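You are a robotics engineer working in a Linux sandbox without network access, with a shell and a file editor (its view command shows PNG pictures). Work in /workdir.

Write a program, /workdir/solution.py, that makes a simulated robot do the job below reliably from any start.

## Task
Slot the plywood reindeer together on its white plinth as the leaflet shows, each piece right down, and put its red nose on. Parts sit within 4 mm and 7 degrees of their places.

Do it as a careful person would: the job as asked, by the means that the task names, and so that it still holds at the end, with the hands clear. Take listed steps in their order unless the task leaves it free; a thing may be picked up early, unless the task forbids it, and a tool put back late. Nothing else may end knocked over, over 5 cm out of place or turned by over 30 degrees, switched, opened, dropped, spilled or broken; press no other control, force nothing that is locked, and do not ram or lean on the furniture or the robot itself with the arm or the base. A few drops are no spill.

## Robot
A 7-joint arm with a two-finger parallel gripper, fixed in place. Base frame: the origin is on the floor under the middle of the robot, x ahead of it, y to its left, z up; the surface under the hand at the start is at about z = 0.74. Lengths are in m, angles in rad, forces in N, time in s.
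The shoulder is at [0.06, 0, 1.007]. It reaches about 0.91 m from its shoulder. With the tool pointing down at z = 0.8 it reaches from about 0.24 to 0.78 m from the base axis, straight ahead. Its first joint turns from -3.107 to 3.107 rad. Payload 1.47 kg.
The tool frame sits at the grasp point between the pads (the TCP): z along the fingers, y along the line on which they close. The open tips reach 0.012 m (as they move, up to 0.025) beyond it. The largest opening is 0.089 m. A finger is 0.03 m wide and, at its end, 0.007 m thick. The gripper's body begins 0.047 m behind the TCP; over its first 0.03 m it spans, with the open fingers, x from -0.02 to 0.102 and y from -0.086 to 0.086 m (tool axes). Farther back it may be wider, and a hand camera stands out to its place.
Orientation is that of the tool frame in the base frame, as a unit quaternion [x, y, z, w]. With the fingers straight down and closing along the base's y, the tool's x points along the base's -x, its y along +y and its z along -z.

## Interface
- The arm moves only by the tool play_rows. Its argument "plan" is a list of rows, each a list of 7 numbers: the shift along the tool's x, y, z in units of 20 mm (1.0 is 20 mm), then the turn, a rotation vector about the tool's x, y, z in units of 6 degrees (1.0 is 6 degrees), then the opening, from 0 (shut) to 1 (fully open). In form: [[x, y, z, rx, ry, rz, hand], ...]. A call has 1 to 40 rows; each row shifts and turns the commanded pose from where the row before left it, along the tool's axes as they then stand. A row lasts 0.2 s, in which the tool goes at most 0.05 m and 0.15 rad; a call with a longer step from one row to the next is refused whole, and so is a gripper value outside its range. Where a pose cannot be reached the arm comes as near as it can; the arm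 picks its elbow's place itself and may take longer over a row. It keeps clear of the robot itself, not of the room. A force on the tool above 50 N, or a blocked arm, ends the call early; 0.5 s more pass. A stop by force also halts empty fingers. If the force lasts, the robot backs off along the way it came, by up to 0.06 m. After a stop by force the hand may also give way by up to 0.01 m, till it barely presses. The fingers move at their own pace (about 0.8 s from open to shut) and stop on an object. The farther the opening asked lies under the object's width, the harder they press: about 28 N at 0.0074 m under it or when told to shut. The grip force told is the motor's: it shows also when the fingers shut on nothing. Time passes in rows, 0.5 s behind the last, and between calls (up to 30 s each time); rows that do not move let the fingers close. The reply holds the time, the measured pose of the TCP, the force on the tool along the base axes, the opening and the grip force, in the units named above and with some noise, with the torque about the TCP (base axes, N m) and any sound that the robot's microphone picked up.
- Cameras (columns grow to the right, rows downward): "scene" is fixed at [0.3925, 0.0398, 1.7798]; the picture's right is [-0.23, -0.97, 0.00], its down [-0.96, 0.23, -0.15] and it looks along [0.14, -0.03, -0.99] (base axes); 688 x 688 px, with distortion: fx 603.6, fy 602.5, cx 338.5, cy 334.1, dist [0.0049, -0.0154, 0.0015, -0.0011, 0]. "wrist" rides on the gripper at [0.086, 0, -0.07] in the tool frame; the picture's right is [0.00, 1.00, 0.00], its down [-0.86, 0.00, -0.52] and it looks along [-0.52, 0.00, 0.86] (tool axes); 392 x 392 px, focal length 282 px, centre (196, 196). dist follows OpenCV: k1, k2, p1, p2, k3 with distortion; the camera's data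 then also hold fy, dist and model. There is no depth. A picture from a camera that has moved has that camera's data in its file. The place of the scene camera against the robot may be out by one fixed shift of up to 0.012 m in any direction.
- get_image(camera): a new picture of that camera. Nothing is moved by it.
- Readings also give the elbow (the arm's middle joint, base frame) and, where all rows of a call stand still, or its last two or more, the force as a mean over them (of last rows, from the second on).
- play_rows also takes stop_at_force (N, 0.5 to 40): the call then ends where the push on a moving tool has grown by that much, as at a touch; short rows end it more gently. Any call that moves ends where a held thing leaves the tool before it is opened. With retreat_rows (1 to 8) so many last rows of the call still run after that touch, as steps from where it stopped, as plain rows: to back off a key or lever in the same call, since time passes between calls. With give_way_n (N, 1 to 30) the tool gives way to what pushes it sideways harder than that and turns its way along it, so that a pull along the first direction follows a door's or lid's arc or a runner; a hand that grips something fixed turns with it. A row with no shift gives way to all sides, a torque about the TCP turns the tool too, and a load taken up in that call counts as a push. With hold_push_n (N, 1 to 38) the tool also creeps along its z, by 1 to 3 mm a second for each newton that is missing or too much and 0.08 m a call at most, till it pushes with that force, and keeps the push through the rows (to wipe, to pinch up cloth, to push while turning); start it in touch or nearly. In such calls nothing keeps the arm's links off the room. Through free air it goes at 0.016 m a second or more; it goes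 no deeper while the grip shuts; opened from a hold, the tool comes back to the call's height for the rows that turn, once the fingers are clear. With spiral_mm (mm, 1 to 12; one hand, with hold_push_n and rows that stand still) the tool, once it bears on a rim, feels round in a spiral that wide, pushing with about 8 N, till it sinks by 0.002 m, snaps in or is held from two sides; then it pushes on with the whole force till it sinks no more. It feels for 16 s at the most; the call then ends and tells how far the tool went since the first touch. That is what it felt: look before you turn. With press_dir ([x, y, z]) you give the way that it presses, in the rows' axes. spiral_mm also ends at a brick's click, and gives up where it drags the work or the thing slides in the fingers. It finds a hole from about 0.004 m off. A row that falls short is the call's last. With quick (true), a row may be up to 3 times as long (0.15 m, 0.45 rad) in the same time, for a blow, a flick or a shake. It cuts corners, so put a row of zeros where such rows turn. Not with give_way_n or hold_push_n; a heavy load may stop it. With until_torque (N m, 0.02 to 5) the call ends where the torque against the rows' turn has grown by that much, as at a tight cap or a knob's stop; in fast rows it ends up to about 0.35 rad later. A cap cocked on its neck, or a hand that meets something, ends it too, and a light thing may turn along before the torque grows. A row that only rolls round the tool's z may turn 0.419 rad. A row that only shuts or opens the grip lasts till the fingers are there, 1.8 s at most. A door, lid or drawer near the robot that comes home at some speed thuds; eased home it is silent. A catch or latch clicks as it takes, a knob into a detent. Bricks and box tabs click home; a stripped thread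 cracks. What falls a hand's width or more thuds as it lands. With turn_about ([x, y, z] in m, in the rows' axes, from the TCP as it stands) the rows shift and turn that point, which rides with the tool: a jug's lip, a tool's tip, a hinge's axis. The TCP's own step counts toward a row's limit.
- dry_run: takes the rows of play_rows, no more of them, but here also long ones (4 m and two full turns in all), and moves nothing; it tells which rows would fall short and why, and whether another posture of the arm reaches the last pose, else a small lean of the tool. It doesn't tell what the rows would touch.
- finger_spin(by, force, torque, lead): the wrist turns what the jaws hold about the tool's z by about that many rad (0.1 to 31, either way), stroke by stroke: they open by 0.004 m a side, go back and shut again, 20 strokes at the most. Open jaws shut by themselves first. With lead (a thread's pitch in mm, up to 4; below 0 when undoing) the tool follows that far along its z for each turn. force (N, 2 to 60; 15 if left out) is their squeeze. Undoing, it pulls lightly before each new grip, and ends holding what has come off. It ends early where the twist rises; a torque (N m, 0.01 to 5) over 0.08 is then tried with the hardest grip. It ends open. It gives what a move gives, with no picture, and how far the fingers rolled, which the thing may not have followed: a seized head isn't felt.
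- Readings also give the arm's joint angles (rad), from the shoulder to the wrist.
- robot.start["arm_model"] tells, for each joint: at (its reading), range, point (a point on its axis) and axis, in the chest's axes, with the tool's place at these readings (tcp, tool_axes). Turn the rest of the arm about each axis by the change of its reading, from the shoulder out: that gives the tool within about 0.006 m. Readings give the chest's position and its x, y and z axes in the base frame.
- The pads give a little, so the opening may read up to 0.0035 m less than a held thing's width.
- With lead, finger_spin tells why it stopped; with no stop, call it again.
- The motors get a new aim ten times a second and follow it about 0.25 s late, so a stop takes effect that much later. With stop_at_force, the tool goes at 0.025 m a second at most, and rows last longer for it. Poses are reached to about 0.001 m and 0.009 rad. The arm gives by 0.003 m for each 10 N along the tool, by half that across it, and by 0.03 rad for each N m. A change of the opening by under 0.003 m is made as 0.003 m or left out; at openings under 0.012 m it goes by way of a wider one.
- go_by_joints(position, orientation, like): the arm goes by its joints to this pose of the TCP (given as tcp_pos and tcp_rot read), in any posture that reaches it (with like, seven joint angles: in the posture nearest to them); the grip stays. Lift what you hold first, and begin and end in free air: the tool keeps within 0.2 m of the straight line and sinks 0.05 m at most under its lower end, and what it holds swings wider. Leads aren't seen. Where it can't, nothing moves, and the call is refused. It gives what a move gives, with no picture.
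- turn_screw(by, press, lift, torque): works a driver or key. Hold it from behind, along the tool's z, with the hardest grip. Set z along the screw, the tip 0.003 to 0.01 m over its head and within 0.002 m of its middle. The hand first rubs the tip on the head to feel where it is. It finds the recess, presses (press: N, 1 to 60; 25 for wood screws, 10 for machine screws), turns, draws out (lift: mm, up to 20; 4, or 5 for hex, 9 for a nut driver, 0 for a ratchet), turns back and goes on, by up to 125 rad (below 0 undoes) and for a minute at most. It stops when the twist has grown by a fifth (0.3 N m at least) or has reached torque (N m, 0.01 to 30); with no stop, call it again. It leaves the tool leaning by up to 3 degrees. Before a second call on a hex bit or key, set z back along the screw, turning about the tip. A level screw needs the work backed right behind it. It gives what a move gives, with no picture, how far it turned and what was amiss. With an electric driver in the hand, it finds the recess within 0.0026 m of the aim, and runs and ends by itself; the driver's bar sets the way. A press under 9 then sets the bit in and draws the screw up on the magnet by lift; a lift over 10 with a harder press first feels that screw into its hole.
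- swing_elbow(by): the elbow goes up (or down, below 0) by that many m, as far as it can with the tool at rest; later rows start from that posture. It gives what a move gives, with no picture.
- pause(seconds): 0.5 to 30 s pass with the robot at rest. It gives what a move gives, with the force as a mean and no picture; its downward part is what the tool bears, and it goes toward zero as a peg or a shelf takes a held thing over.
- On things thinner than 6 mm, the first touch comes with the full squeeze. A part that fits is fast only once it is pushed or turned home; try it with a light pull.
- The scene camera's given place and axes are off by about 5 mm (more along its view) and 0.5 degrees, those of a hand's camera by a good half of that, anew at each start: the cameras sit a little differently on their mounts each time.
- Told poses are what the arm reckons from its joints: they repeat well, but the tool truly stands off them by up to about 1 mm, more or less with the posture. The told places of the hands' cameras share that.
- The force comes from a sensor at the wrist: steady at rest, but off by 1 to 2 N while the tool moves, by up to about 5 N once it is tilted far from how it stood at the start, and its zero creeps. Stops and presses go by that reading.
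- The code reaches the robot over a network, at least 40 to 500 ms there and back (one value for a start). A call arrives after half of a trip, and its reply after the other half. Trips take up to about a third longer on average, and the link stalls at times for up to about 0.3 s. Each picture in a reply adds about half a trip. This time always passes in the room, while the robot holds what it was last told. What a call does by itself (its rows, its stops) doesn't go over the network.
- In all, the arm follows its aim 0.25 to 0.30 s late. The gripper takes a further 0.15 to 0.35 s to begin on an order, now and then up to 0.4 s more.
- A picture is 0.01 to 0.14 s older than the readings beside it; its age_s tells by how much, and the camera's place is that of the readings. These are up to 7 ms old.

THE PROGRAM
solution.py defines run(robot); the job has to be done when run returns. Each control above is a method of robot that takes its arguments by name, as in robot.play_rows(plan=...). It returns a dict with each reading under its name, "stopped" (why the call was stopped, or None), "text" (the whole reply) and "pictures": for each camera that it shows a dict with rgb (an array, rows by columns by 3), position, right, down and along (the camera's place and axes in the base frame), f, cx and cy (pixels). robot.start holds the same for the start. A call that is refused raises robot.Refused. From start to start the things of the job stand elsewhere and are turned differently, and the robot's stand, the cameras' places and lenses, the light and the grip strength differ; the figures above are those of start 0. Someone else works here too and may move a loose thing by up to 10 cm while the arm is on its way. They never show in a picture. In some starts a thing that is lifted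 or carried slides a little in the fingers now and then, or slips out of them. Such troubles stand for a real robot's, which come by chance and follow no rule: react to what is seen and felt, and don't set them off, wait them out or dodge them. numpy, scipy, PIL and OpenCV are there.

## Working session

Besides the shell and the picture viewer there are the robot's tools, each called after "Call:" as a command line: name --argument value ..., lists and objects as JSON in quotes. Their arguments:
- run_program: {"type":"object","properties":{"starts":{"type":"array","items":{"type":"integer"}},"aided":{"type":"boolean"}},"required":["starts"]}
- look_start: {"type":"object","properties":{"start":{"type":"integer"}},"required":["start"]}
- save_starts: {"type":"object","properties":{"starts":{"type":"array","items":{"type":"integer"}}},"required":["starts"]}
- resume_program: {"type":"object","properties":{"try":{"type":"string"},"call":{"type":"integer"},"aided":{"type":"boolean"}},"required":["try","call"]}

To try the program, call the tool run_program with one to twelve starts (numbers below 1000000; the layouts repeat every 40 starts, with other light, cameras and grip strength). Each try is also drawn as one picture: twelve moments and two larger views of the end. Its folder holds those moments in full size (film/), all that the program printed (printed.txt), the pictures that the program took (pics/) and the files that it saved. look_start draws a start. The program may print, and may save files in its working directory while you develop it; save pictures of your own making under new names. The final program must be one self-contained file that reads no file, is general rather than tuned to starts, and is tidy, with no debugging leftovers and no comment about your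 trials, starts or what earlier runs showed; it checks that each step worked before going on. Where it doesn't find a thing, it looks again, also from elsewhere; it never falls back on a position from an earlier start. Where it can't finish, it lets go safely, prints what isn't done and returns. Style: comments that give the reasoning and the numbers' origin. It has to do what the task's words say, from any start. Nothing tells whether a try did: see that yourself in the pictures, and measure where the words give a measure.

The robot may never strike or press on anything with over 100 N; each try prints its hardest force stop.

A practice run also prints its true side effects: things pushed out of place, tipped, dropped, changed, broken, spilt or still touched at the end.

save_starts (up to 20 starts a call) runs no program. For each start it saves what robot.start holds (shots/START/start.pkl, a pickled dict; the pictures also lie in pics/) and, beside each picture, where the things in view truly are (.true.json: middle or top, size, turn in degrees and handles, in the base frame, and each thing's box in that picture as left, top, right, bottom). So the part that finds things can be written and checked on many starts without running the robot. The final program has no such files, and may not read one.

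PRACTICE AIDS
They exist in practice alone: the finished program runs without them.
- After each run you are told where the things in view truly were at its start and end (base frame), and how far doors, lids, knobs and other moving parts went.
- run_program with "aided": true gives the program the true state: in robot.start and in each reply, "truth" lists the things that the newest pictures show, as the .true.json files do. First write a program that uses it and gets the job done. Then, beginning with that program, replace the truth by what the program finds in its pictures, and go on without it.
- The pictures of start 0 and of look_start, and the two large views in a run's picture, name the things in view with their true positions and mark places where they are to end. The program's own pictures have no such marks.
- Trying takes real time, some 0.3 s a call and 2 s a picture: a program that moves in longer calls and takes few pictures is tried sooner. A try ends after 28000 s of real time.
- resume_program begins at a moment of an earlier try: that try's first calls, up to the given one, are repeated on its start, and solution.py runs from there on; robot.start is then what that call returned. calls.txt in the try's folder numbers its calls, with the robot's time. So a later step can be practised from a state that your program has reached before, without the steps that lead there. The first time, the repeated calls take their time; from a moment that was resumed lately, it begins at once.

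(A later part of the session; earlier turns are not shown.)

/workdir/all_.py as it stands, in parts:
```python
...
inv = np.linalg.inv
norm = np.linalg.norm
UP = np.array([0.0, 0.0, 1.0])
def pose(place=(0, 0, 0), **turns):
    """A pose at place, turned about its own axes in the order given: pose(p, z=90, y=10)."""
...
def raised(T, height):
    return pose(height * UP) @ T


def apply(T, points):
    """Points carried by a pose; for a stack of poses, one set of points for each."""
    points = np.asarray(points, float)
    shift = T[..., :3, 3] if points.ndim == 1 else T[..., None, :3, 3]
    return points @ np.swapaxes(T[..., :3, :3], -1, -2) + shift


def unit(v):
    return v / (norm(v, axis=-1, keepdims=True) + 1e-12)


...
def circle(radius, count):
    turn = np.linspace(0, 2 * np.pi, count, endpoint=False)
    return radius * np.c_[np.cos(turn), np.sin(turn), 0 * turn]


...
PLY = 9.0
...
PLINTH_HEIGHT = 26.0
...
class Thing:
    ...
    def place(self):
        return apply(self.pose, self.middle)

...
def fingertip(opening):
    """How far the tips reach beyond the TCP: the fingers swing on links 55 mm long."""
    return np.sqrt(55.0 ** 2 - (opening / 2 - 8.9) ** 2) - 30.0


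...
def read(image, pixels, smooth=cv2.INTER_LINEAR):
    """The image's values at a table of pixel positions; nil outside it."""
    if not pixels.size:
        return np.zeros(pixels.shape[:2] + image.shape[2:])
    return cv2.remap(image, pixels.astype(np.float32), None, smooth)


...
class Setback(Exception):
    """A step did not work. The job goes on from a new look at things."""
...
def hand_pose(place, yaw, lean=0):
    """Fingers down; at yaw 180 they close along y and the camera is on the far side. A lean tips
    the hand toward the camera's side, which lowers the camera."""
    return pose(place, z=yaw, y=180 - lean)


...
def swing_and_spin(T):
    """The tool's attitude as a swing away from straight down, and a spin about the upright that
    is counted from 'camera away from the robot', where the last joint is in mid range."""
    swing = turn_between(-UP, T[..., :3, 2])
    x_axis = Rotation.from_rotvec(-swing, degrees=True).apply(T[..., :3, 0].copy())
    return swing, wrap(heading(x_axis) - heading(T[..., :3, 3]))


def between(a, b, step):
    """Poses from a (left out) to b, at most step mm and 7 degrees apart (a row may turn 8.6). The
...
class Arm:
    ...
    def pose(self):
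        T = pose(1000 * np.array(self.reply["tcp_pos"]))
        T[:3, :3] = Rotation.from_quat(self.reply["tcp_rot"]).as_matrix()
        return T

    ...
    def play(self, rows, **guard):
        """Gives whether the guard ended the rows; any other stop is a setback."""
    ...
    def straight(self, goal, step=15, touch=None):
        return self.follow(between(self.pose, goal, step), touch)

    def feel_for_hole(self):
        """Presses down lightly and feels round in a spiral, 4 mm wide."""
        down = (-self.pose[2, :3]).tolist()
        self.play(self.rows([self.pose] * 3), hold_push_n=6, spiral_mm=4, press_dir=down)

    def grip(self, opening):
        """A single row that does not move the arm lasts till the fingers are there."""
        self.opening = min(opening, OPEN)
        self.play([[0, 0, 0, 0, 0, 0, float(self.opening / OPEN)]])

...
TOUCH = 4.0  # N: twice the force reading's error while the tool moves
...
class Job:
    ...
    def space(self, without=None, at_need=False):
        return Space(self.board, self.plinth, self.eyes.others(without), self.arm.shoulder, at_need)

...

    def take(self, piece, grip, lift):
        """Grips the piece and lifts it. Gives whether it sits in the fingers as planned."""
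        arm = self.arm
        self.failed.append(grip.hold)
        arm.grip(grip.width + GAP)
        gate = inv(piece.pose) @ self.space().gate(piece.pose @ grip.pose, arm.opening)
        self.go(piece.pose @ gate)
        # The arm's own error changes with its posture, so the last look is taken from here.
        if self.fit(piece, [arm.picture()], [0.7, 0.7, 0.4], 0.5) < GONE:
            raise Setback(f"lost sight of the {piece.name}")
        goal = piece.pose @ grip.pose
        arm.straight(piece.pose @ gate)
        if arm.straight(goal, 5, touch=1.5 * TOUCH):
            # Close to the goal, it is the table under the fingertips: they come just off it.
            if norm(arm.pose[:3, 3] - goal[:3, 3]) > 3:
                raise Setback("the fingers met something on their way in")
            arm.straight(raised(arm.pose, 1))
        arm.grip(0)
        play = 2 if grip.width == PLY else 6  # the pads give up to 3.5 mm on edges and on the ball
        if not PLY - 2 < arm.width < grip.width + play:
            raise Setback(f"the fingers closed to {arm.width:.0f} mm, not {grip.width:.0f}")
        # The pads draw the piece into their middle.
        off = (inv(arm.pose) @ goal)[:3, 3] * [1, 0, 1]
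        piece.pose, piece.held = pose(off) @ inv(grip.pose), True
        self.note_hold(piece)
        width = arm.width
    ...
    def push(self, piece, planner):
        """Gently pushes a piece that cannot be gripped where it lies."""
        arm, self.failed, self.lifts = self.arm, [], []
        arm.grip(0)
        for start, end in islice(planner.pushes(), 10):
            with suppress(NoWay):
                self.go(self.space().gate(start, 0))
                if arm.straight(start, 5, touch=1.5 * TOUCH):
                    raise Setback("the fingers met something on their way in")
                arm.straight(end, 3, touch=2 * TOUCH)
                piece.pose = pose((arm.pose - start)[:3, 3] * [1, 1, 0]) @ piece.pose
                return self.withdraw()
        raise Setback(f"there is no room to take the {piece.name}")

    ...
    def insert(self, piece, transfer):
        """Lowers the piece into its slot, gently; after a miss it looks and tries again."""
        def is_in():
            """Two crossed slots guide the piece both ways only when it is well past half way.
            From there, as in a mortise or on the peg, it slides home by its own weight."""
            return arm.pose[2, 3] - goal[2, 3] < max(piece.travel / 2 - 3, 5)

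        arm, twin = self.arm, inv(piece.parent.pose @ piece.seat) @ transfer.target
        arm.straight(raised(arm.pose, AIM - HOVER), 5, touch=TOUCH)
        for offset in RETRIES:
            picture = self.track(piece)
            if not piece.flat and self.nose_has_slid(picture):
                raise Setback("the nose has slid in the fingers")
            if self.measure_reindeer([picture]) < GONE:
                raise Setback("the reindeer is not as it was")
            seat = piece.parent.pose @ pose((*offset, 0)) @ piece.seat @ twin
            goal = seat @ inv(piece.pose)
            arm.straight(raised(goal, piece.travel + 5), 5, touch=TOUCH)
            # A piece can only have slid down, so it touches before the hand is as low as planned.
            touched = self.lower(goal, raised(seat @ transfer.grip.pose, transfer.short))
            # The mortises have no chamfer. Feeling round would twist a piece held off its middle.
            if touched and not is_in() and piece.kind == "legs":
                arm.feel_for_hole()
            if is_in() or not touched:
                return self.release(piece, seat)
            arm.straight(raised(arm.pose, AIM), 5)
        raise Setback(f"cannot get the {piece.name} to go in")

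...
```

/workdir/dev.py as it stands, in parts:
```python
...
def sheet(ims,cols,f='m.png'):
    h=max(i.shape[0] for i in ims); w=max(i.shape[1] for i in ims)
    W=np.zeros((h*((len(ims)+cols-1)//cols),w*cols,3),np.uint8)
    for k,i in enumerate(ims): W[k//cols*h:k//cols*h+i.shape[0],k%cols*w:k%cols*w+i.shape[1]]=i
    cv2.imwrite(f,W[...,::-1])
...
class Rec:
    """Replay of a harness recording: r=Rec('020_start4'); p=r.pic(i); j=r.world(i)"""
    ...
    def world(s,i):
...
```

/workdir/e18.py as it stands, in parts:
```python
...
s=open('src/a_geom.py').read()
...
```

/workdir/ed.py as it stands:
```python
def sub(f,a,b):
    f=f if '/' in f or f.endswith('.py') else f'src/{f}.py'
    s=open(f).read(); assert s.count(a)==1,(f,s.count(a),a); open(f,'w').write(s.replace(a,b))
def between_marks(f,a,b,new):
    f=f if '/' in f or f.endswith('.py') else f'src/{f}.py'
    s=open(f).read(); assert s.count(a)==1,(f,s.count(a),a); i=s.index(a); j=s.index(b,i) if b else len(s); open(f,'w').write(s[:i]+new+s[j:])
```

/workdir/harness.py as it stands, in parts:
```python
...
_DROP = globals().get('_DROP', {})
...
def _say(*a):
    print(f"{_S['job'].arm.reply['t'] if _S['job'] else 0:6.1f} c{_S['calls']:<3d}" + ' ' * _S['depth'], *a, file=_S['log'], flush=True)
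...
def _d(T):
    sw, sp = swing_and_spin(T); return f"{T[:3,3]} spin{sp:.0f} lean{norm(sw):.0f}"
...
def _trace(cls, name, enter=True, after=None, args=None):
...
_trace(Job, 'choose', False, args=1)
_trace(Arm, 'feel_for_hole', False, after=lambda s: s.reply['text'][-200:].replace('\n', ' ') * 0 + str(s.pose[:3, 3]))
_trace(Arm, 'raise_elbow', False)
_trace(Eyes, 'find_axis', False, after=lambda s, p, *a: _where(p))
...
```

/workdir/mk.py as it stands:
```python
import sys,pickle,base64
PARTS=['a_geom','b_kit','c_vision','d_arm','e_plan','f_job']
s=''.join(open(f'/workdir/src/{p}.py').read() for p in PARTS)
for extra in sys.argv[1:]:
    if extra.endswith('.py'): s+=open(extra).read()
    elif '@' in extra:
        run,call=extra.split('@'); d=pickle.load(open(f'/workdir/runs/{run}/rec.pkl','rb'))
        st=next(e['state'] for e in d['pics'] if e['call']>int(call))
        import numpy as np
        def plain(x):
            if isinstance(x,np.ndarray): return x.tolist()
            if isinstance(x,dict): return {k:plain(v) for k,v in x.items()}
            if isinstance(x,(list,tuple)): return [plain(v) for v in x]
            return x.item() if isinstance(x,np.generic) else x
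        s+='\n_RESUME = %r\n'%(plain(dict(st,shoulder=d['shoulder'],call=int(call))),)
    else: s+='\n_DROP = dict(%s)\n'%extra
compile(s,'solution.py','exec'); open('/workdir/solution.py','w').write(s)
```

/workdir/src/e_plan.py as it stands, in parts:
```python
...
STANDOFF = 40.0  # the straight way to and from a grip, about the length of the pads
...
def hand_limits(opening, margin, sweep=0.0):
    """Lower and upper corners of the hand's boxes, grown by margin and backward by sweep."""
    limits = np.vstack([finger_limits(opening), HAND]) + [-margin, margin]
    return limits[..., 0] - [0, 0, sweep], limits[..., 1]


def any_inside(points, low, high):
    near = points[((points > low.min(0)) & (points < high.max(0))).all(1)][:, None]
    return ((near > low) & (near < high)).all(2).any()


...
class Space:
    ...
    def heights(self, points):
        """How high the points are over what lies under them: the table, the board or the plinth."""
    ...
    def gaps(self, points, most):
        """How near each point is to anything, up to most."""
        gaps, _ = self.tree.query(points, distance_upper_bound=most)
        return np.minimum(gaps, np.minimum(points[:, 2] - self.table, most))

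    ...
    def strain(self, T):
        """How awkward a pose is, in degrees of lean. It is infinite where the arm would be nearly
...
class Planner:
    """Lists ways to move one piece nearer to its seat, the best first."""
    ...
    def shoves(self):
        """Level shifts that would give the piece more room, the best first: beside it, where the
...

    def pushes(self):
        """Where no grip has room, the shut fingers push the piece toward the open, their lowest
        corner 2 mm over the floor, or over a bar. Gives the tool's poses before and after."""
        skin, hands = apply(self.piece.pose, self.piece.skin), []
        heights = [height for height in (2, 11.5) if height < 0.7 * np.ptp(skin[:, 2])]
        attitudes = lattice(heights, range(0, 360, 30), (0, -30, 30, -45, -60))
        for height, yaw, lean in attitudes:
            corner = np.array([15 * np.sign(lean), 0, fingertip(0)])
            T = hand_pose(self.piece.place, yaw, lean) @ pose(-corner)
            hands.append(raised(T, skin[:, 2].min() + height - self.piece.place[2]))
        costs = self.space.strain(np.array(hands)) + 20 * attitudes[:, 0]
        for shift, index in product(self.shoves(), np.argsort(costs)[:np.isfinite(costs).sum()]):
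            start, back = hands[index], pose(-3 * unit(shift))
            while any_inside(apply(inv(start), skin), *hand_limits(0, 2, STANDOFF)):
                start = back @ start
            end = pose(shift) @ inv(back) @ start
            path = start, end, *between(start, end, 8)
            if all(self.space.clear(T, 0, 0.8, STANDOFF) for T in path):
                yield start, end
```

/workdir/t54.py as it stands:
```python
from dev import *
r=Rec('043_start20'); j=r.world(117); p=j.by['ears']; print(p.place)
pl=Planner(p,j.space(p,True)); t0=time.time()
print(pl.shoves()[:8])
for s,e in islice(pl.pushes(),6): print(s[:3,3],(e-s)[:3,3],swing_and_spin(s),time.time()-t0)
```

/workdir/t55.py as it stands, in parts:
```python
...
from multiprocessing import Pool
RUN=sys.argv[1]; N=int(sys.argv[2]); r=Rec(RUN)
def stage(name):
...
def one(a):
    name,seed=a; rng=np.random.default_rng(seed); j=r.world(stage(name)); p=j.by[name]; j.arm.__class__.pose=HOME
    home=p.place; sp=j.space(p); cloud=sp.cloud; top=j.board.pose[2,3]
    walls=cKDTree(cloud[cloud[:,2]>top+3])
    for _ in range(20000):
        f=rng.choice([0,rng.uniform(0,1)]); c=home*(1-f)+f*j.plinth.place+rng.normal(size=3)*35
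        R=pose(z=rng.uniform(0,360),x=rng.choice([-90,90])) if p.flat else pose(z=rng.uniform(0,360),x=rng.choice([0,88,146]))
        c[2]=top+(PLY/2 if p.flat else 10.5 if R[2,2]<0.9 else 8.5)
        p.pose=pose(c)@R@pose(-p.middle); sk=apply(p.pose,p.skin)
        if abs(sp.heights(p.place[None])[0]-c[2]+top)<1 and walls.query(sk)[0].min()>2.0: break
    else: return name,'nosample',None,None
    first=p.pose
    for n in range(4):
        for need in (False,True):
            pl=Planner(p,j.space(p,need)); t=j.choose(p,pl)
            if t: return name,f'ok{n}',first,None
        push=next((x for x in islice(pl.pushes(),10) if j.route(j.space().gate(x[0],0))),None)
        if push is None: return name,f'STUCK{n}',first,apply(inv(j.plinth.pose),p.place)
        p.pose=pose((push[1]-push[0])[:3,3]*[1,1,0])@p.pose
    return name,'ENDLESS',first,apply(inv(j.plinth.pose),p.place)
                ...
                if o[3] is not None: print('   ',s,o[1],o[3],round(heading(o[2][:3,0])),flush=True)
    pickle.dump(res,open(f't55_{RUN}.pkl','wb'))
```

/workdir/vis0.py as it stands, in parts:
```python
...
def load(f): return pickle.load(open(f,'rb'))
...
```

```bash
cd /workdir && cat > t56.py <<'EOF'
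from dev import *
RUN='043_start32'; r=Rec(RUN); res=pickle.load(open(f't55_{RUN}.pkl','rb'))
def stage(name):
    return next(i for i,e in enumerate(r.pics) if e['state']['things'][name][1])-1
import matplotlib; matplotlib.use('Agg'); import matplotlib.pyplot as plt
bad=[o for o in res if o[3] is not None]; fig,ax=plt.subplots(1,len(bad),figsize=(4.4*len(bad),5))
for o,a in zip(bad,ax):
    j=r.world(stage(o[0])); p=j.by[o[0]]; p.pose=o[2]; pl=Planner(p,j.space(p,True)); S=pl.shoves()
    L=inv(j.plinth.pose); print(o[0],o[1],len(S),[tuple((L[:3,:3]@s)[:2].round().astype(int).tolist()) for s in S[:10]], 'pushes',len(list(islice(pl.pushes(),10))))
    c=apply(L,pl.space.cloud); c=c[c[:,2]>-23]; a.scatter(c[:,0],c[:,1],c=c[:,2],s=2); s=apply(L@p.pose,p.skin); a.scatter(s[:,0],s[:,1],c='r',s=2); a.set_xlim(20,280); a.set_ylim(-140,140); a.set_aspect(1)
plt.tight_layout(); plt.savefig('m.png',dpi=80)
EOF
python3 t56.py
```

```text
Traceback (most recent call last):
  File "/workdir/t56.py", line 5, in <module>
    import matplotlib; matplotlib.use('Agg'); import matplotlib.pyplot as plt
    ^^^^^^^^^^^^^^^^^
ModuleNotFoundError: No module named 'matplotlib'
```

View /workdir/m.png

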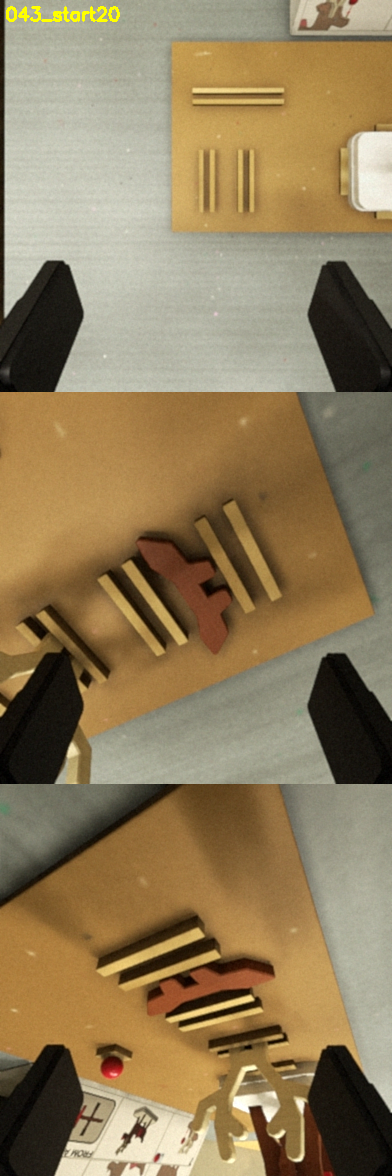

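```bash
cd /workdir && cat > t56.py <<'EOF'
from dev import *
RUN=sys.argv[1]; r=Rec(RUN); res=pickle.load(open(f't55_{RUN}.pkl','rb'))
def stage(name):
    return next(i for i,e in enumerate(r.pics) if e['state']['things'][name][1])-1
bad=[o for o in res if o[3] is not None][:10]; ims=[]
for o in bad:
    j=r.world(stage(o[0])); p=j.by[o[0]]; p.pose=o[2]; pl=Planner(p,j.space(p,True)); S=pl.shoves()
    L=inv(j.plinth.pose); print(o[0],o[1],len(S),[tuple((L[:3,:3]@s)[:2].round().astype(int).tolist()) for s in S[:10]], 'pushes',len(list(islice(pl.pushes(),10))))
    c=apply(L,pl.space.cloud); c=c[c[:,2]>-23]; im=np.full((400,400,3),255,np.uint8); s=apply(L@p.pose,p.skin); x0=s[:,0].mean()-140
    for q in c: v=np.clip((q[2]+26)/200,0,1); cv2.circle(im,(int((q[0]-x0)*1.4),int(200-q[1]*1.4)),1,(0,int(200*(1-v)),int(255*v)),-1)
    for q in s: cv2.circle(im,(int((q[0]-x0)*1.4),int(200-q[1]*1.4)),1,(255,0,0),-1)
    ims.append(im)
sheet(ims,5)
EOF
python3 t56.py 043_start32
```

```text
ears STUCK0 22 [(-23, -55), (-21, -51), (0, -60), (-19, -46), (0, -55), (-17, -42), (0, -50), (-15, -37), (0, -45), (-13, -32)] pushes 0
saddle STUCK0 11 [(0, -60), (0, -55), (0, -50), (0, -45), (0, -40), (0, -35), (0, -30), (0, -25), (-6, -14), (0, -20)] pushes 0
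saddle STUCK1 40 [(-23, 56), (0, 60), (-21, 51), (0, 55), (-19, 46), (0, 50), (-17, 42), (0, 45), (-15, 37), (0, 40)] pushes 10
saddle STUCK0 45 [(-23, 56), (0, 60), (-21, 51), (0, 55), (-19, 46), (0, 50), (-17, 42), (0, 45), (-15, 37), (0, 40)] pushes 0
saddle STUCK0 51 [(-23, 56), (0, 60), (-21, 51), (0, 55), (-19, 46), (0, 50), (-17, 42), (0, 45), (-15, 37), (0, 40)] pushes 0
```

View /workdir/m.png

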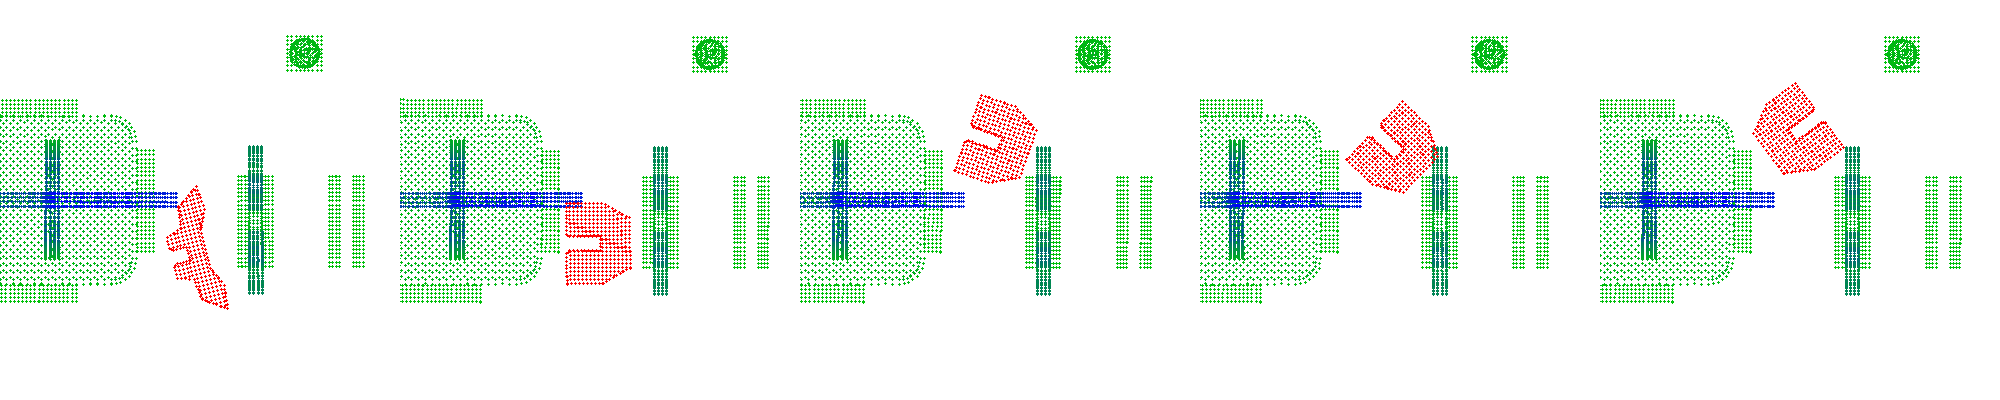

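```bash
cd /workdir && python3 - <<'EOF'
from ed import sub, between_marks
between_marks('e_plan','    def pushes(self):',None,'''    def shut_hands(self, spots):
        """Poses of the shut hand with its lowest corner at any of the spots, the easiest first."""
        hands = np.array([pose(spot) @ hand_pose((0, 0, 0), yaw, lean)
                          @ pose((-15 * np.sign(lean), 0, -fingertip(0)))
                          for spot in spots for yaw in range(0, 360, 30)
                          for lean in (0, -30, 30, -45, -60)]).reshape(-1, 4, 4)
        strains = self.space.strain(hands) if len(hands) else []
        return hands[np.argsort(strains)[:np.isfinite(strains).sum()]]

    def pushes(self):
        """Where no grip has room, the shut fingers move the piece toward the open. They push it
        from behind, 2 mm over the floor or over a bar; or else they drag it by its top face, aiming
        2 mm into that, which makes about 7 N. Gives the tool's poses before and after."""
        def clear(T):
            return self.space.clear(T, 0, 0.8, STANDOFF)

        def behind(hand, shift):
            while any_inside(apply(inv(hand), skin), *hand_limits(0, 2, STANDOFF)):
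                hand = pose(-3 * unit(shift)) @ hand
            return hand

        piece, (points, areas) = self.piece, self.piece.patches
        skin = apply(piece.pose, piece.skin)
        foot = np.r_[piece.place[:2], skin[:, 2].min()]
        beside = [hand for height in (2, 11.5) if height < 0.7 * np.ptp(skin[:, 2])
                  for hand in self.shut_hands([foot + height * UP])]
        face = points[unit(areas)[:, 1] * piece.pose[2, 1] * piece.flat > 0.95]
        on_top = list(filter(clear, self.shut_hands(apply(piece.pose, face[::3]) - 2 * UP)))
        for shift in self.shoves():
            for start in (*(behind(hand, shift) for hand in beside), *on_top):
                end = pose(shift + 3 * unit(shift)) @ start
                if all(map(clear, (start, end, *between(start, end, 8)))):
                    yield start, end
''')
sub('f_job','''        if arm.straight(goal, 5, touch=1.5 * TOUCH):
            # Close to the goal, it is the table under the fingertips: they come just off it.
            if norm(arm.pose[:3, 3] - goal[:3, 3]) > 3:
                raise Setback("the fingers met something on their way in")
            arm.straight(raised(arm.pose, 1))
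''','''        if self.reach_in(goal):  # the fingertips are on the table: they come just off it
            arm.straight(raised(arm.pose, 1))
''')
sub('f_job','''    def take(self, piece, grip, lift):
''','''    def reach_in(self, goal):
        """Goes gently to goal. Gives whether the fingers touched something just short of it."""
        touched = self.arm.straight(goal, 5, touch=1.5 * TOUCH)
        if touched and norm(self.arm.pose[:3, 3] - goal[:3, 3]) > 4:
            raise Setback("the fingers met something on their way in")
        return touched

    def take(self, piece, grip, lift):
''')
sub('f_job','''                if arm.straight(start, 5, touch=1.5 * TOUCH):
                    raise Setback("the fingers met something on their way in")
                arm.straight(end, 3, touch=2 * TOUCH)
''','''                self.reach_in(start)
                arm.straight(end @ inv(start) @ arm.pose, 3, touch=2 * TOUCH)
''')
EOF
python3 t54.py; OMP_NUM_THREADS=1 timeout 500 python3 t55.py 043_start32 30 ears,saddle
```

```text
[ 611.49 -227.49  755.73]
[array([-60.,   0.,   0.]), array([-55.,   0.,   0.]), array([60.,  0.,  0.]), array([-50.,   0.,   0.]), array([55.,  0.,  0.]), array([-45.,   0.,   0.]), array([50.,  0.,  0.]), array([-40.,   0.,   0.])]
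[ 671.49 -227.49  777.21] [-63.   0.   0.] (array([ 0.,  0., -0.]), np.float64(-11.284311100262016)) 1.5426084995269775
[ 671.49 -227.49  777.21] [-63.   0.   0.] (array([ 0.,  0., -0.]), np.float64(18.715688899737984)) 1.5672948360443115
[ 671.49 -227.49  777.21] [-63.   0.   0.] (array([ 0.,  0., -0.]), np.float64(-41.284311100262045)) 1.5956006050109863
[ 668.49 -227.49  777.21] [-63.   0.   0.] (array([-0.,  0.,  0.]), np.float64(48.79379506926307)) 1.6222646236419678
[ 665.49 -227.49  777.21] [-63.   0.   0.] (array([ 0., -0.,  0.]), np.float64(-71.12746794853982)) 1.6440558433532715
[ 662.49 -227.49  777.21] [-63.   0.   0.] (array([ 0., -0.,  0.]), np.float64(-101.04809278171302)) 1.673140287399292
ears {'ok0': 27, 'ok1': 3} 14
saddle {'ok1': 4, 'ok0': 26} 119
```

```bash
cd /workdir && cat >> harness.py <<'EOF'
_pushes = Planner.pushes
def _pushes2(self):
    skin = apply(self.piece.pose, self.piece.skin)
    for s, e in _pushes(self):
        drag = any_inside(apply(inv(s), skin), *hand_limits(0, 1.5))
        if _DROP.get('drag') and (not drag or norm(swing_and_spin(s)[0]) < _DROP['drag'] - 2): continue
        _say('DRAG' if drag else 'PUSH', _d(s), (e - s)[:3, 3]); yield s, e
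Planner.pushes = _pushes2
EOF
python3 mk.py 043_start20@432 "drag=45,stop='ears'" harness.py
```

```text
(no output)
```

Call:
resume_program --try "043_start20" --call 432 --aided true

```text
start 20: the program ran to its end; ended at 1068 s after 84 calls; force stops 0; side effects: none; picture: runs/044_start20/film.png
truly, at the start (base frame, m): pair of reindeer legs middle [0.617, 0.385, 0.8], turned -90.0 degrees; pair of reindeer legs middle [0.617, 0.325, 0.8], turned -90.0 degrees; reindeer body middle [0.747, 0.312, 0.812], turned -90.0 degrees; reindeer saddle middle [0.617, -0.195, 0.772], turned -90.0 degrees; reindeer ears middle [0.617, -0.26, 0.764], turned -90.0 degrees; reindeer antlers middle [0.617, -0.13, 0.794], turned -90.0 degrees; reindeer nose middle [0.737, -0.165, 0.766], turned -90.0 degrees
truly, at the end (base frame, m): pair of reindeer legs middle [0.631, 0.104, 0.814], turned -89.0 degrees; pair of reindeer legs middle [0.632, 0.014, 0.814], turned -89.0 degrees; reindeer body middle [0.632, 0.036, 0.884], turned -89.0 degrees; reindeer saddle middle [0.632, 0.067, 0.865], turned -89.0 degrees; reindeer ears middle [0.632, -0.001, 0.94], turned -91.0 degrees; reindeer antlers middle [0.617, -0.13, 0.794], turned -90.0 degrees; reindeer nose middle [0.737, -0.165, 0.766], turned -90.0 degrees; reindeer plinth middle [0.632, 0.059, 0.762], turned -89.0 degrees
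Not done. Not in place: antlers, nose
```

```bash
cd /workdir && grep -v "fit \|grip([0-9]\|look_at\|survey" runs/044_start20/log.txt | cut -c1-200 | head -70
```

```text
 886.9 c432 look_round()
 922.6 c455 locate(ears)
 936.3 c461 locate -> None  ears: [ 611.6 -229.7  755.8] yaw0.6 tilt90.8 err[-0.4  0.3  2.8] T:yaw177.0 tilt90
 936.3 c461 is_seated(ears) -> False  
 936.3 c461 choose(ears) -> None  
 936.3 c461 choose(ears) -> None  
 936.3 c461 push(ears, planner)
 940.6 c462  DRAG [ 635.4 -230.4  786.2] spin50 lean45 [-63.   0.   0.]
 956.0 c465  guarded False off [ 0.1 -0.3  0.6] [0.2 0.4 1.4]
 961.8 c466  guarded False off [ 0.7 -0.9  1.2] [ 0.3  1.1 -0.4]
 964.2 c467 locate(ears)
 975.8 c474  search(ears, [#8 #9]) -> 0.89 (1.1s) ears: [ 591.9 -229.3  755.8] yaw1.0 tilt91.3 err[-0.1 -0.3  2.8] T:yaw177.0 tilt90
1006.6 c487 locate -> None (2.6s) ears: [ 591.9 -228.9  755.6] yaw0.7 tilt91.2 err[-0.1  0.1  2.6] T:yaw177.0 tilt90
1006.6 c487 is_seated(ears) -> False  
1006.6 c488 choose(ears) -> <SEAT grip(w18 c70 tip[-34.    3.   22.6] z[-0. 10.  0.]) to [597.4 -23.7 949. ] spin-5 lean90>  
1006.6 c488 take(ears, grip(w18 c70 tip[-34.    3.   22.6] z[-0. 10.  0.]), [ 0.  0. 25.])
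1018.9 c494  guarded False off [-0.8 -0.5  0.1] [ 0.7 -0.1 -0.4]
1023.8 c497 take -> True  
1023.8 c498 track(ears) -> #16  slid[ 1.1 -0.1 -1.7] [-0.2 -0.1 -1.2] ears*: [ 593.  -229.2  781.2] yaw1.7 tilt90.9 err[ 1.  -0.2  3.2] T:yaw-52.0 tilt90
1032.6 c500 insert(ears, <SEAT grip(w18 c70 tip[-34.    3.   22.6] z[-0. 10.  0.]) to [597.4 -23.7 949. ] spin-5 lean90>)
1035.4 c501  guarded False off [ 0.  -0.3  0.4] [-0.7  0.9  0.5]
1035.4 c502  track(ears) -> #17  slid[0.  0.  0.4] [0.1 0.2 0.7] ears*: [629.5   2.7 974.1] yaw2.7 tilt0.3 err[-0.5  0.7  1.1] T:yaw-89.0 tilt1
1038.1 c503  guarded False off [ 0.4 -0.4 -0.2] [-0.8  0.9  0.4]
1041.3 c504  guarded False off [-0.1 -0.1 -0.3] [-0.4  1.   0.5]
1041.3 c504  release(ears, [631.9  -1.  926.6] spin18 lean180)
1045.3 c506 locate(ears)
1061.5 c513 locate -> None  ears: [632.1  -0.8 942.5] yaw-0.9 tilt1.1 err[0.1 0.2 2.5] T:yaw-91.0 tilt0
1061.5 c513 is_seated(ears) -> True  
1061.5 c513 finish()
1068.3 c516 END cpu 14
```

```bash
cd /workdir && python3 - <<'EOF'
from ed import sub, between_marks
between_marks('d_arm','    def feel_for_hole(self):','    def grip(','''    def press_down(self, path, **feeling):
        """Presses down lightly, first at rest and then all along the path."""
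        rows, down = self.rows([self.pose] * 3 + path), (-self.pose[2, :3]).tolist()
        self.play(rows, hold_push_n=6, press_dir=down, **feeling)

''')
sub('f_job','arm.feel_for_hole()','arm.press_down([], spiral_mm=4)')
sub('f_job','''        if self.reach_in(goal):  # the fingertips are on the table: they come just off it
            arm.straight(raised(arm.pose, 1))
''','''        self.reach_in(goal)
''')
sub('f_job','''        """Goes gently to goal. Gives whether the fingers touched something just short of it."""
        touched = self.arm.straight(goal, 5, touch=1.5 * TOUCH)
        if touched and norm(self.arm.pose[:3, 3] - goal[:3, 3]) > 4:
            raise Setback("the fingers met something on their way in")
        return touched
''','''        """Goes gently to goal. A touch close to it is from what lies under the fingertips; they
        come just off that."""
        arm = self.arm
        if arm.straight(goal, 5, touch=1.5 * TOUCH):
            if norm(arm.pose[:3, 3] - goal[:3, 3]) > 3:
                raise Setback("the fingers met something on their way in")
            arm.straight(raised(arm.pose, 1))
''')
sub('f_job','''        for start, end in islice(planner.pushes(), 10):''','''        for start, end, drags in islice(planner.pushes(), 10):''')
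sub('f_job','''                arm.straight(end @ inv(start) @ arm.pose, 3, touch=2 * TOUCH)
''','''                if drags:
                    arm.press_down([*between(arm.pose, end, 4), end, end])
                else:
                    arm.straight(end, 3, touch=2 * TOUCH)
''')
sub('f_job','''"""Gently pushes a piece that cannot be gripped where it lies."""''','''"""Gently pushes or drags a piece that cannot be gripped where it lies."""''')
sub('e_plan','''        from behind, 2 mm over the floor or over a bar; or else they drag it by its top face, aiming
        2 mm into that, which makes about 7 N. Gives the tool's poses before and after."""''',
'''        from behind, 2 mm over the floor or over a bar; or else they drag it by its top face, which
        they grip better than the floor does. Gives the tool's poses before and after, and whether
        it drags."""''')
sub('e_plan','''apply(piece.pose, face[::3]) - 2 * UP)))
        for shift in self.shoves():
            for start in (*(behind(hand, shift) for hand in beside), *on_top):
                end = pose(shift + 3 * unit(shift)) @ start
                if all(map(clear, (start, end, *between(start, end, 8)))):
                    yield start, end
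''','''apply(piece.pose, face[::3]))))
        for shift, (hands, drags) in product(self.shoves(), ((beside, False), (on_top, True))):
            for hand in hands:
                start = hand if drags else behind(hand, shift)
                end = pose(shift + 3 * unit(shift)) @ start
                if all(map(clear, (start, end, *between(start, end, 8)))):
                    yield start, end, drags
''')
sub('harness.py','''    for s, e in _pushes(self):
        drag = any_inside(apply(inv(s), skin), *hand_limits(0, 1.5))
''','''    for s, e, drag in _pushes(self):
''')
sub('harness.py',"(e - s)[:3, 3]); yield s, e","(e - s)[:3, 3]); yield s, e, drag")
sub('harness.py',"_trace(Arm, 'feel_for_hole', False, after=lambda s: s.reply['text'][-200:].replace('\\n', ' ') * 0 + str(s.pose[:3, 3]))","_trace(Arm, 'press_down', False, args=0, after=lambda s, *a: str(s.pose[:3, 3]) + str(s.reply['ft_force']))")
EOF
python3 mk.py 043_start20@432 "drag=45,stop='ears'" harness.py
```

```text
(no output)
```

Call:
resume_program --try "043_start20" --call 432 --aided true

```text
start 20: the program ran to its end; ended at 1069 s after 84 calls; force stops 0; side effects: none; picture: runs/045_start20/film.png
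truly, at the start (base frame, m): pair of reindeer legs middle [0.617, 0.385, 0.8], turned -90.0 degrees; pair of reindeer legs middle [0.617, 0.325, 0.8], turned -90.0 degrees; reindeer body middle [0.747, 0.312, 0.812], turned -90.0 degrees; reindeer saddle middle [0.617, -0.195, 0.772], turned -90.0 degrees; reindeer ears middle [0.617, -0.26, 0.764], turned -90.0 degrees; reindeer antlers middle [0.617, -0.13, 0.794], turned -90.0 degrees; reindeer nose middle [0.737, -0.165, 0.766], turned -90.0 degrees
truly, at the end (base frame, m): pair of reindeer legs middle [0.631, 0.104, 0.814], turned -89.0 degrees; pair of reindeer legs middle [0.632, 0.014, 0.814], turned -89.0 degrees; reindeer body middle [0.632, 0.037, 0.884], turned -89.0 degrees; reindeer saddle middle [0.632, 0.067, 0.865], turned -89.0 degrees; reindeer ears middle [0.632, -0.001, 0.94], turned -90.0 degrees; reindeer antlers middle [0.617, -0.13, 0.794], turned -90.0 degrees; reindeer nose middle [0.737, -0.165, 0.766], turned -90.0 degrees; reindeer plinth middle [0.632, 0.059, 0.762], turned -89.0 degrees
Not done. Not in place: antlers, nose
```

```bash
cd /workdir && grep -v "fit \|grip([0-9]\|look_at\|survey" runs/045_start20/log.txt | cut -c1-200 | head -24; python3 mk.py 043_start20@432 "stop='ears'" harness.py
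```

```text
 886.9 c432 look_round()
 923.5 c455 locate(ears)
 937.0 c461 locate -> None  ears: [ 611.4 -229.8  755.9] yaw0.7 tilt90.4 err[-0.6  0.2  2.9] T:yaw177.0 tilt90
 937.0 c461 is_seated(ears) -> False  
 937.0 c461 choose(ears) -> None  
 937.0 c461 choose(ears) -> None  
 937.0 c461 push(ears, planner)
 941.4 c462  DRAG [ 635.2 -230.5  788.3] spin50 lean45 [-63.   0.   0.]
 956.2 c465  guarded False off [-0.7 -0.3  0.6] [0.3 1.1 0. ]
 961.4 c466  press_down() -> None  [ 573.6 -233.5  786.8][2.1, -0.8, 5.9]
 964.6 c467 locate(ears)
 976.1 c474  search(ears, [#8 #9]) -> 0.94 (1.0s) ears: [ 564.6 -231.4  755.4] yaw0.5 tilt90.2 err[ 0.6 -0.4  2.4] T:yaw98.0 tilt90
1007.6 c487 locate -> None (2.5s) ears: [ 564.5 -231.2  755.5] yaw0.2 tilt91.4 err[ 0.5 -0.2  2.5] T:yaw98.0 tilt90
1007.6 c487 is_seated(ears) -> False  
1007.6 c488 choose(ears) -> <SEAT grip(w18 c70 tip[-34.    3.   22.6] z[-0. 10.  0.]) to [597.4 -23.8 949. ] spin-5 lean90>  
1007.6 c488 take(ears, grip(w18 c70 tip[-34.    3.   22.6] z[-0. 10.  0.]), [ 0.  0. 25.])
1020.1 c494  guarded False off [ 0.3 -0.3 -0.1] [ 0.5 -0.1 -0.2]
1024.8 c497 take -> True  
1024.8 c498 track(ears) -> #16  slid[ 0.7 -0.  -1.1] [-0.1  0.1 -0.5] ears*: [ 564.8 -231.   779.9] yaw0.8 tilt91.2 err[0.8 0.  1.9] T:yaw50.0 tilt90
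1032.9 c500 insert(ears, <SEAT grip(w18 c70 tip[-34.    3.   22.6] z[-0. 10.  0.]) to [597.4 -23.8 949. ] spin-5 lean90>)
1035.7 c501  guarded False off [-0.2  0.1  1. ] [-0.6  0.8  0.5]
1035.7 c502  track(ears) -> #17  slid[0.  0.  0.2] [0.  0.3 0.4] ears*: [630.9   0.8 973.9] yaw1.8 tilt0.1 err[-0.1  0.8  1.9] T:yaw-90.0 tilt1
1038.5 c503  guarded False off [-0.  -0.4  0.1] [-0.6  0.7  0.4]
1041.7 c504  guarded False off [ 0.1 -0.1 -0.5] [-0.6  0.7  2. ]
```

Call:
resume_program --try "043_start20" --call 432 --aided true

```text
start 20: the program ran to its end; ended at 1059 s after 83 calls; force stops 0; side effects: none; picture: runs/046_start20/film.png
truly, at the start (base frame, m): pair of reindeer legs middle [0.617, 0.385, 0.8], turned -90.0 degrees; pair of reindeer legs middle [0.617, 0.325, 0.8], turned -90.0 degrees; reindeer body middle [0.747, 0.312, 0.812], turned -90.0 degrees; reindeer saddle middle [0.617, -0.195, 0.772], turned -90.0 degrees; reindeer ears middle [0.617, -0.26, 0.764], turned -90.0 degrees; reindeer antlers middle [0.617, -0.13, 0.794], turned -90.0 degrees; reindeer nose middle [0.737, -0.165, 0.766], turned -90.0 degrees
truly, at the end (base frame, m): pair of reindeer legs middle [0.631, 0.105, 0.814], turned -89.0 degrees; pair of reindeer legs middle [0.632, 0.014, 0.814], turned -89.0 degrees; reindeer body middle [0.632, 0.037, 0.884], turned -89.0 degrees; reindeer saddle middle [0.632, 0.067, 0.865], turned -89.0 degrees; reindeer ears middle [0.633, -0.001, 0.94], turned -88.0 degrees; reindeer antlers middle [0.617, -0.13, 0.794], turned -90.0 degrees; reindeer nose middle [0.737, -0.165, 0.766], turned -90.0 degrees; reindeer plinth middle [0.632, 0.059, 0.762], turned -89.0 degrees
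Not done. Not in place: antlers, nose
```

```bash
cd /workdir && grep -v "fit \|grip([0-9]\|look_at\|survey" runs/046_start20/log.txt | cut -c1-200 | head -24
```

```text
 886.9 c432 look_round()
 925.0 c455 locate(ears)
 939.3 c461 locate -> None  ears: [ 611.5 -229.9  755.8] yaw0.5 tilt90.7 err[-0.5  0.1  2.8] T:yaw177.0 tilt90
 939.3 c461 is_seated(ears) -> False  
 939.3 c461 choose(ears) -> None  
 939.3 c461 choose(ears) -> None  
 939.3 c461 push(ears, planner)
 944.1 c462  PUSH [ 671.6 -227.6  777.1] spin-11 lean0 [-63.   0.   0.]
 953.4 c465  guarded False off [0.7 0.2 0.2] [ 0.5  0.  -0.3]
 959.2 c466  guarded False off [-1.3 -0.5 -0.3] [ 0.7  0.  -0.2]
 961.5 c467 locate(ears)
 972.7 c474  search(ears, [#8 #9]) -> 0.93  ears: [ 556.9 -224.   755.3] yaw-176.9 tilt86.8 err[-0.1  0.   2.3] T:yaw175.0 tilt90
 994.7 c486 locate -> None (2.4s) ears: [ 556.8 -223.9  755.6] yaw-176.9 tilt90.9 err[-0.2  0.1  2.6] T:yaw175.0 tilt90
 994.7 c486 is_seated(ears) -> False  
 994.7 c487 choose(ears) -> <SEAT grip(w18 c80 tip[34.  -3.  22.6] z[  0. -10.   0.]) to [597.3 -23.7 949. ] spin-5 lean90>  
 994.7 c487 take(ears, grip(w18 c80 tip[34.  -3.  22.6] z[  0. -10.   0.]), [ 0.  0. 25.])
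1010.8 c493  guarded False off [-0.1  0.9  0.3] [ 0.4  0.2 -0.1]
1015.8 c496 take -> True  
1015.8 c497 track(ears) -> #16  slid[-1.3 -0.   5.7] [-1.7 -0.1 12.6] ears*: [ 555.4 -222.9  773.9] yaw-177.0 tilt88.7 err[0.4 0.1 1.9] T:yaw9.0 tilt91
1015.8 c497 HAS SLID
1024.0 c499 insert(ears, <SEAT grip(w18 c80 tip[34.  -3.  22.6] z[  0. -10.   0.]) to [597.3 -23.7 949. ] spin-5 lean90>)
1026.8 c500  guarded False off [ 0.3 -0.2  0.4] [-0.7  1.   0.4]
1026.8 c501  track(ears) -> #17  slid[-1.7  0.4  6.5] [-1.7 -0.2 13.2] ears*: [629.6   2.  972.7] yaw-178.2 tilt0.6 err[-0.4 -0.   0.7] T:yaw-89.0 tilt3
1029.5 c502  guarded False off [-0.2  0.7 -0.3] [-0.9  1.2  0.2]
```

```bash
cd /workdir && python3 - <<'EOF'
s=open('t55.py').read()
s=s.replace('''        c[2]=top+(PLY/2''','''        on=rng.choice([0,9,PLINTH_HEIGHT]) if MIX else 0; top=j.board.pose[2,3]+on; walls=W[on]
        c[2]=top+(PLY/2''')
s=s.replace("    walls=cKDTree(cloud[cloud[:,2]>top+3])\n","    W={h:cKDTree(cloud[cloud[:,2]>top+h+3]) for h in (0,9,PLINTH_HEIGHT)}\n")
s=s.replace("if abs(sp.heights(p.place[None])[0]-c[2]+top)<1 and walls.query(sk)[0].min()>2.0: break",
 "if on==9 and not (p.flat and (sp.gaps(sk[sk[:,2]<top+1],2.5)<2.5).mean()>0.2): continue\n        if (on==9 or abs(sp.heights(p.place[None])[0]-c[2]+top)<1) and walls.query(sk)[0].min()>2.0: break")
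s=s.replace("N=int(sys.argv[2]);","N=int(sys.argv[2]); MIX=len(sys.argv)>4;")
open('t55.py','w').write(s)
EOF
(OMP_NUM_THREADS=1 python3 t55.py 043_start26 40 "front legs,hind legs,body,saddle,ears,antlers,nose" mix > t55.out 2>&1 &) ; sleep 570; cat t55.out
```

```text
front legs {'ok0': 40} 13
hind legs {'ok0': 38, 'ok1': 2} 79
body {'ok0': 39, 'STUCK1': 1} 422
    2 STUCK1 [-47.55  62.74   4.5 ] -94
```

```bash
cd /workdir && for i in $(seq 57); do pgrep -f t55.py >/dev/null || break; sleep 10; done; cat t55.out
```

```text
front legs {'ok0': 40} 13
hind legs {'ok0': 38, 'ok1': 2} 79
body {'ok0': 39, 'STUCK1': 1} 422
    2 STUCK1 [-47.55  62.74   4.5 ] -94
saddle {'ok0': 35, 'ok1': 4, 'STUCK0': 1} 233
    33 STUCK0 [148.81  33.04 -20.8 ] 58
ears {'ok0': 36, 'ok1': 3, 'ok2': 1} 55
antlers {'ok0': 37, 'ok1': 1, 'STUCK1': 1, 'STUCK0': 1} 125
    26 STUCK1 [58.58 40.    4.9 ] -163
    31 STUCK0 [16.15  0.99  4.59] -122
```

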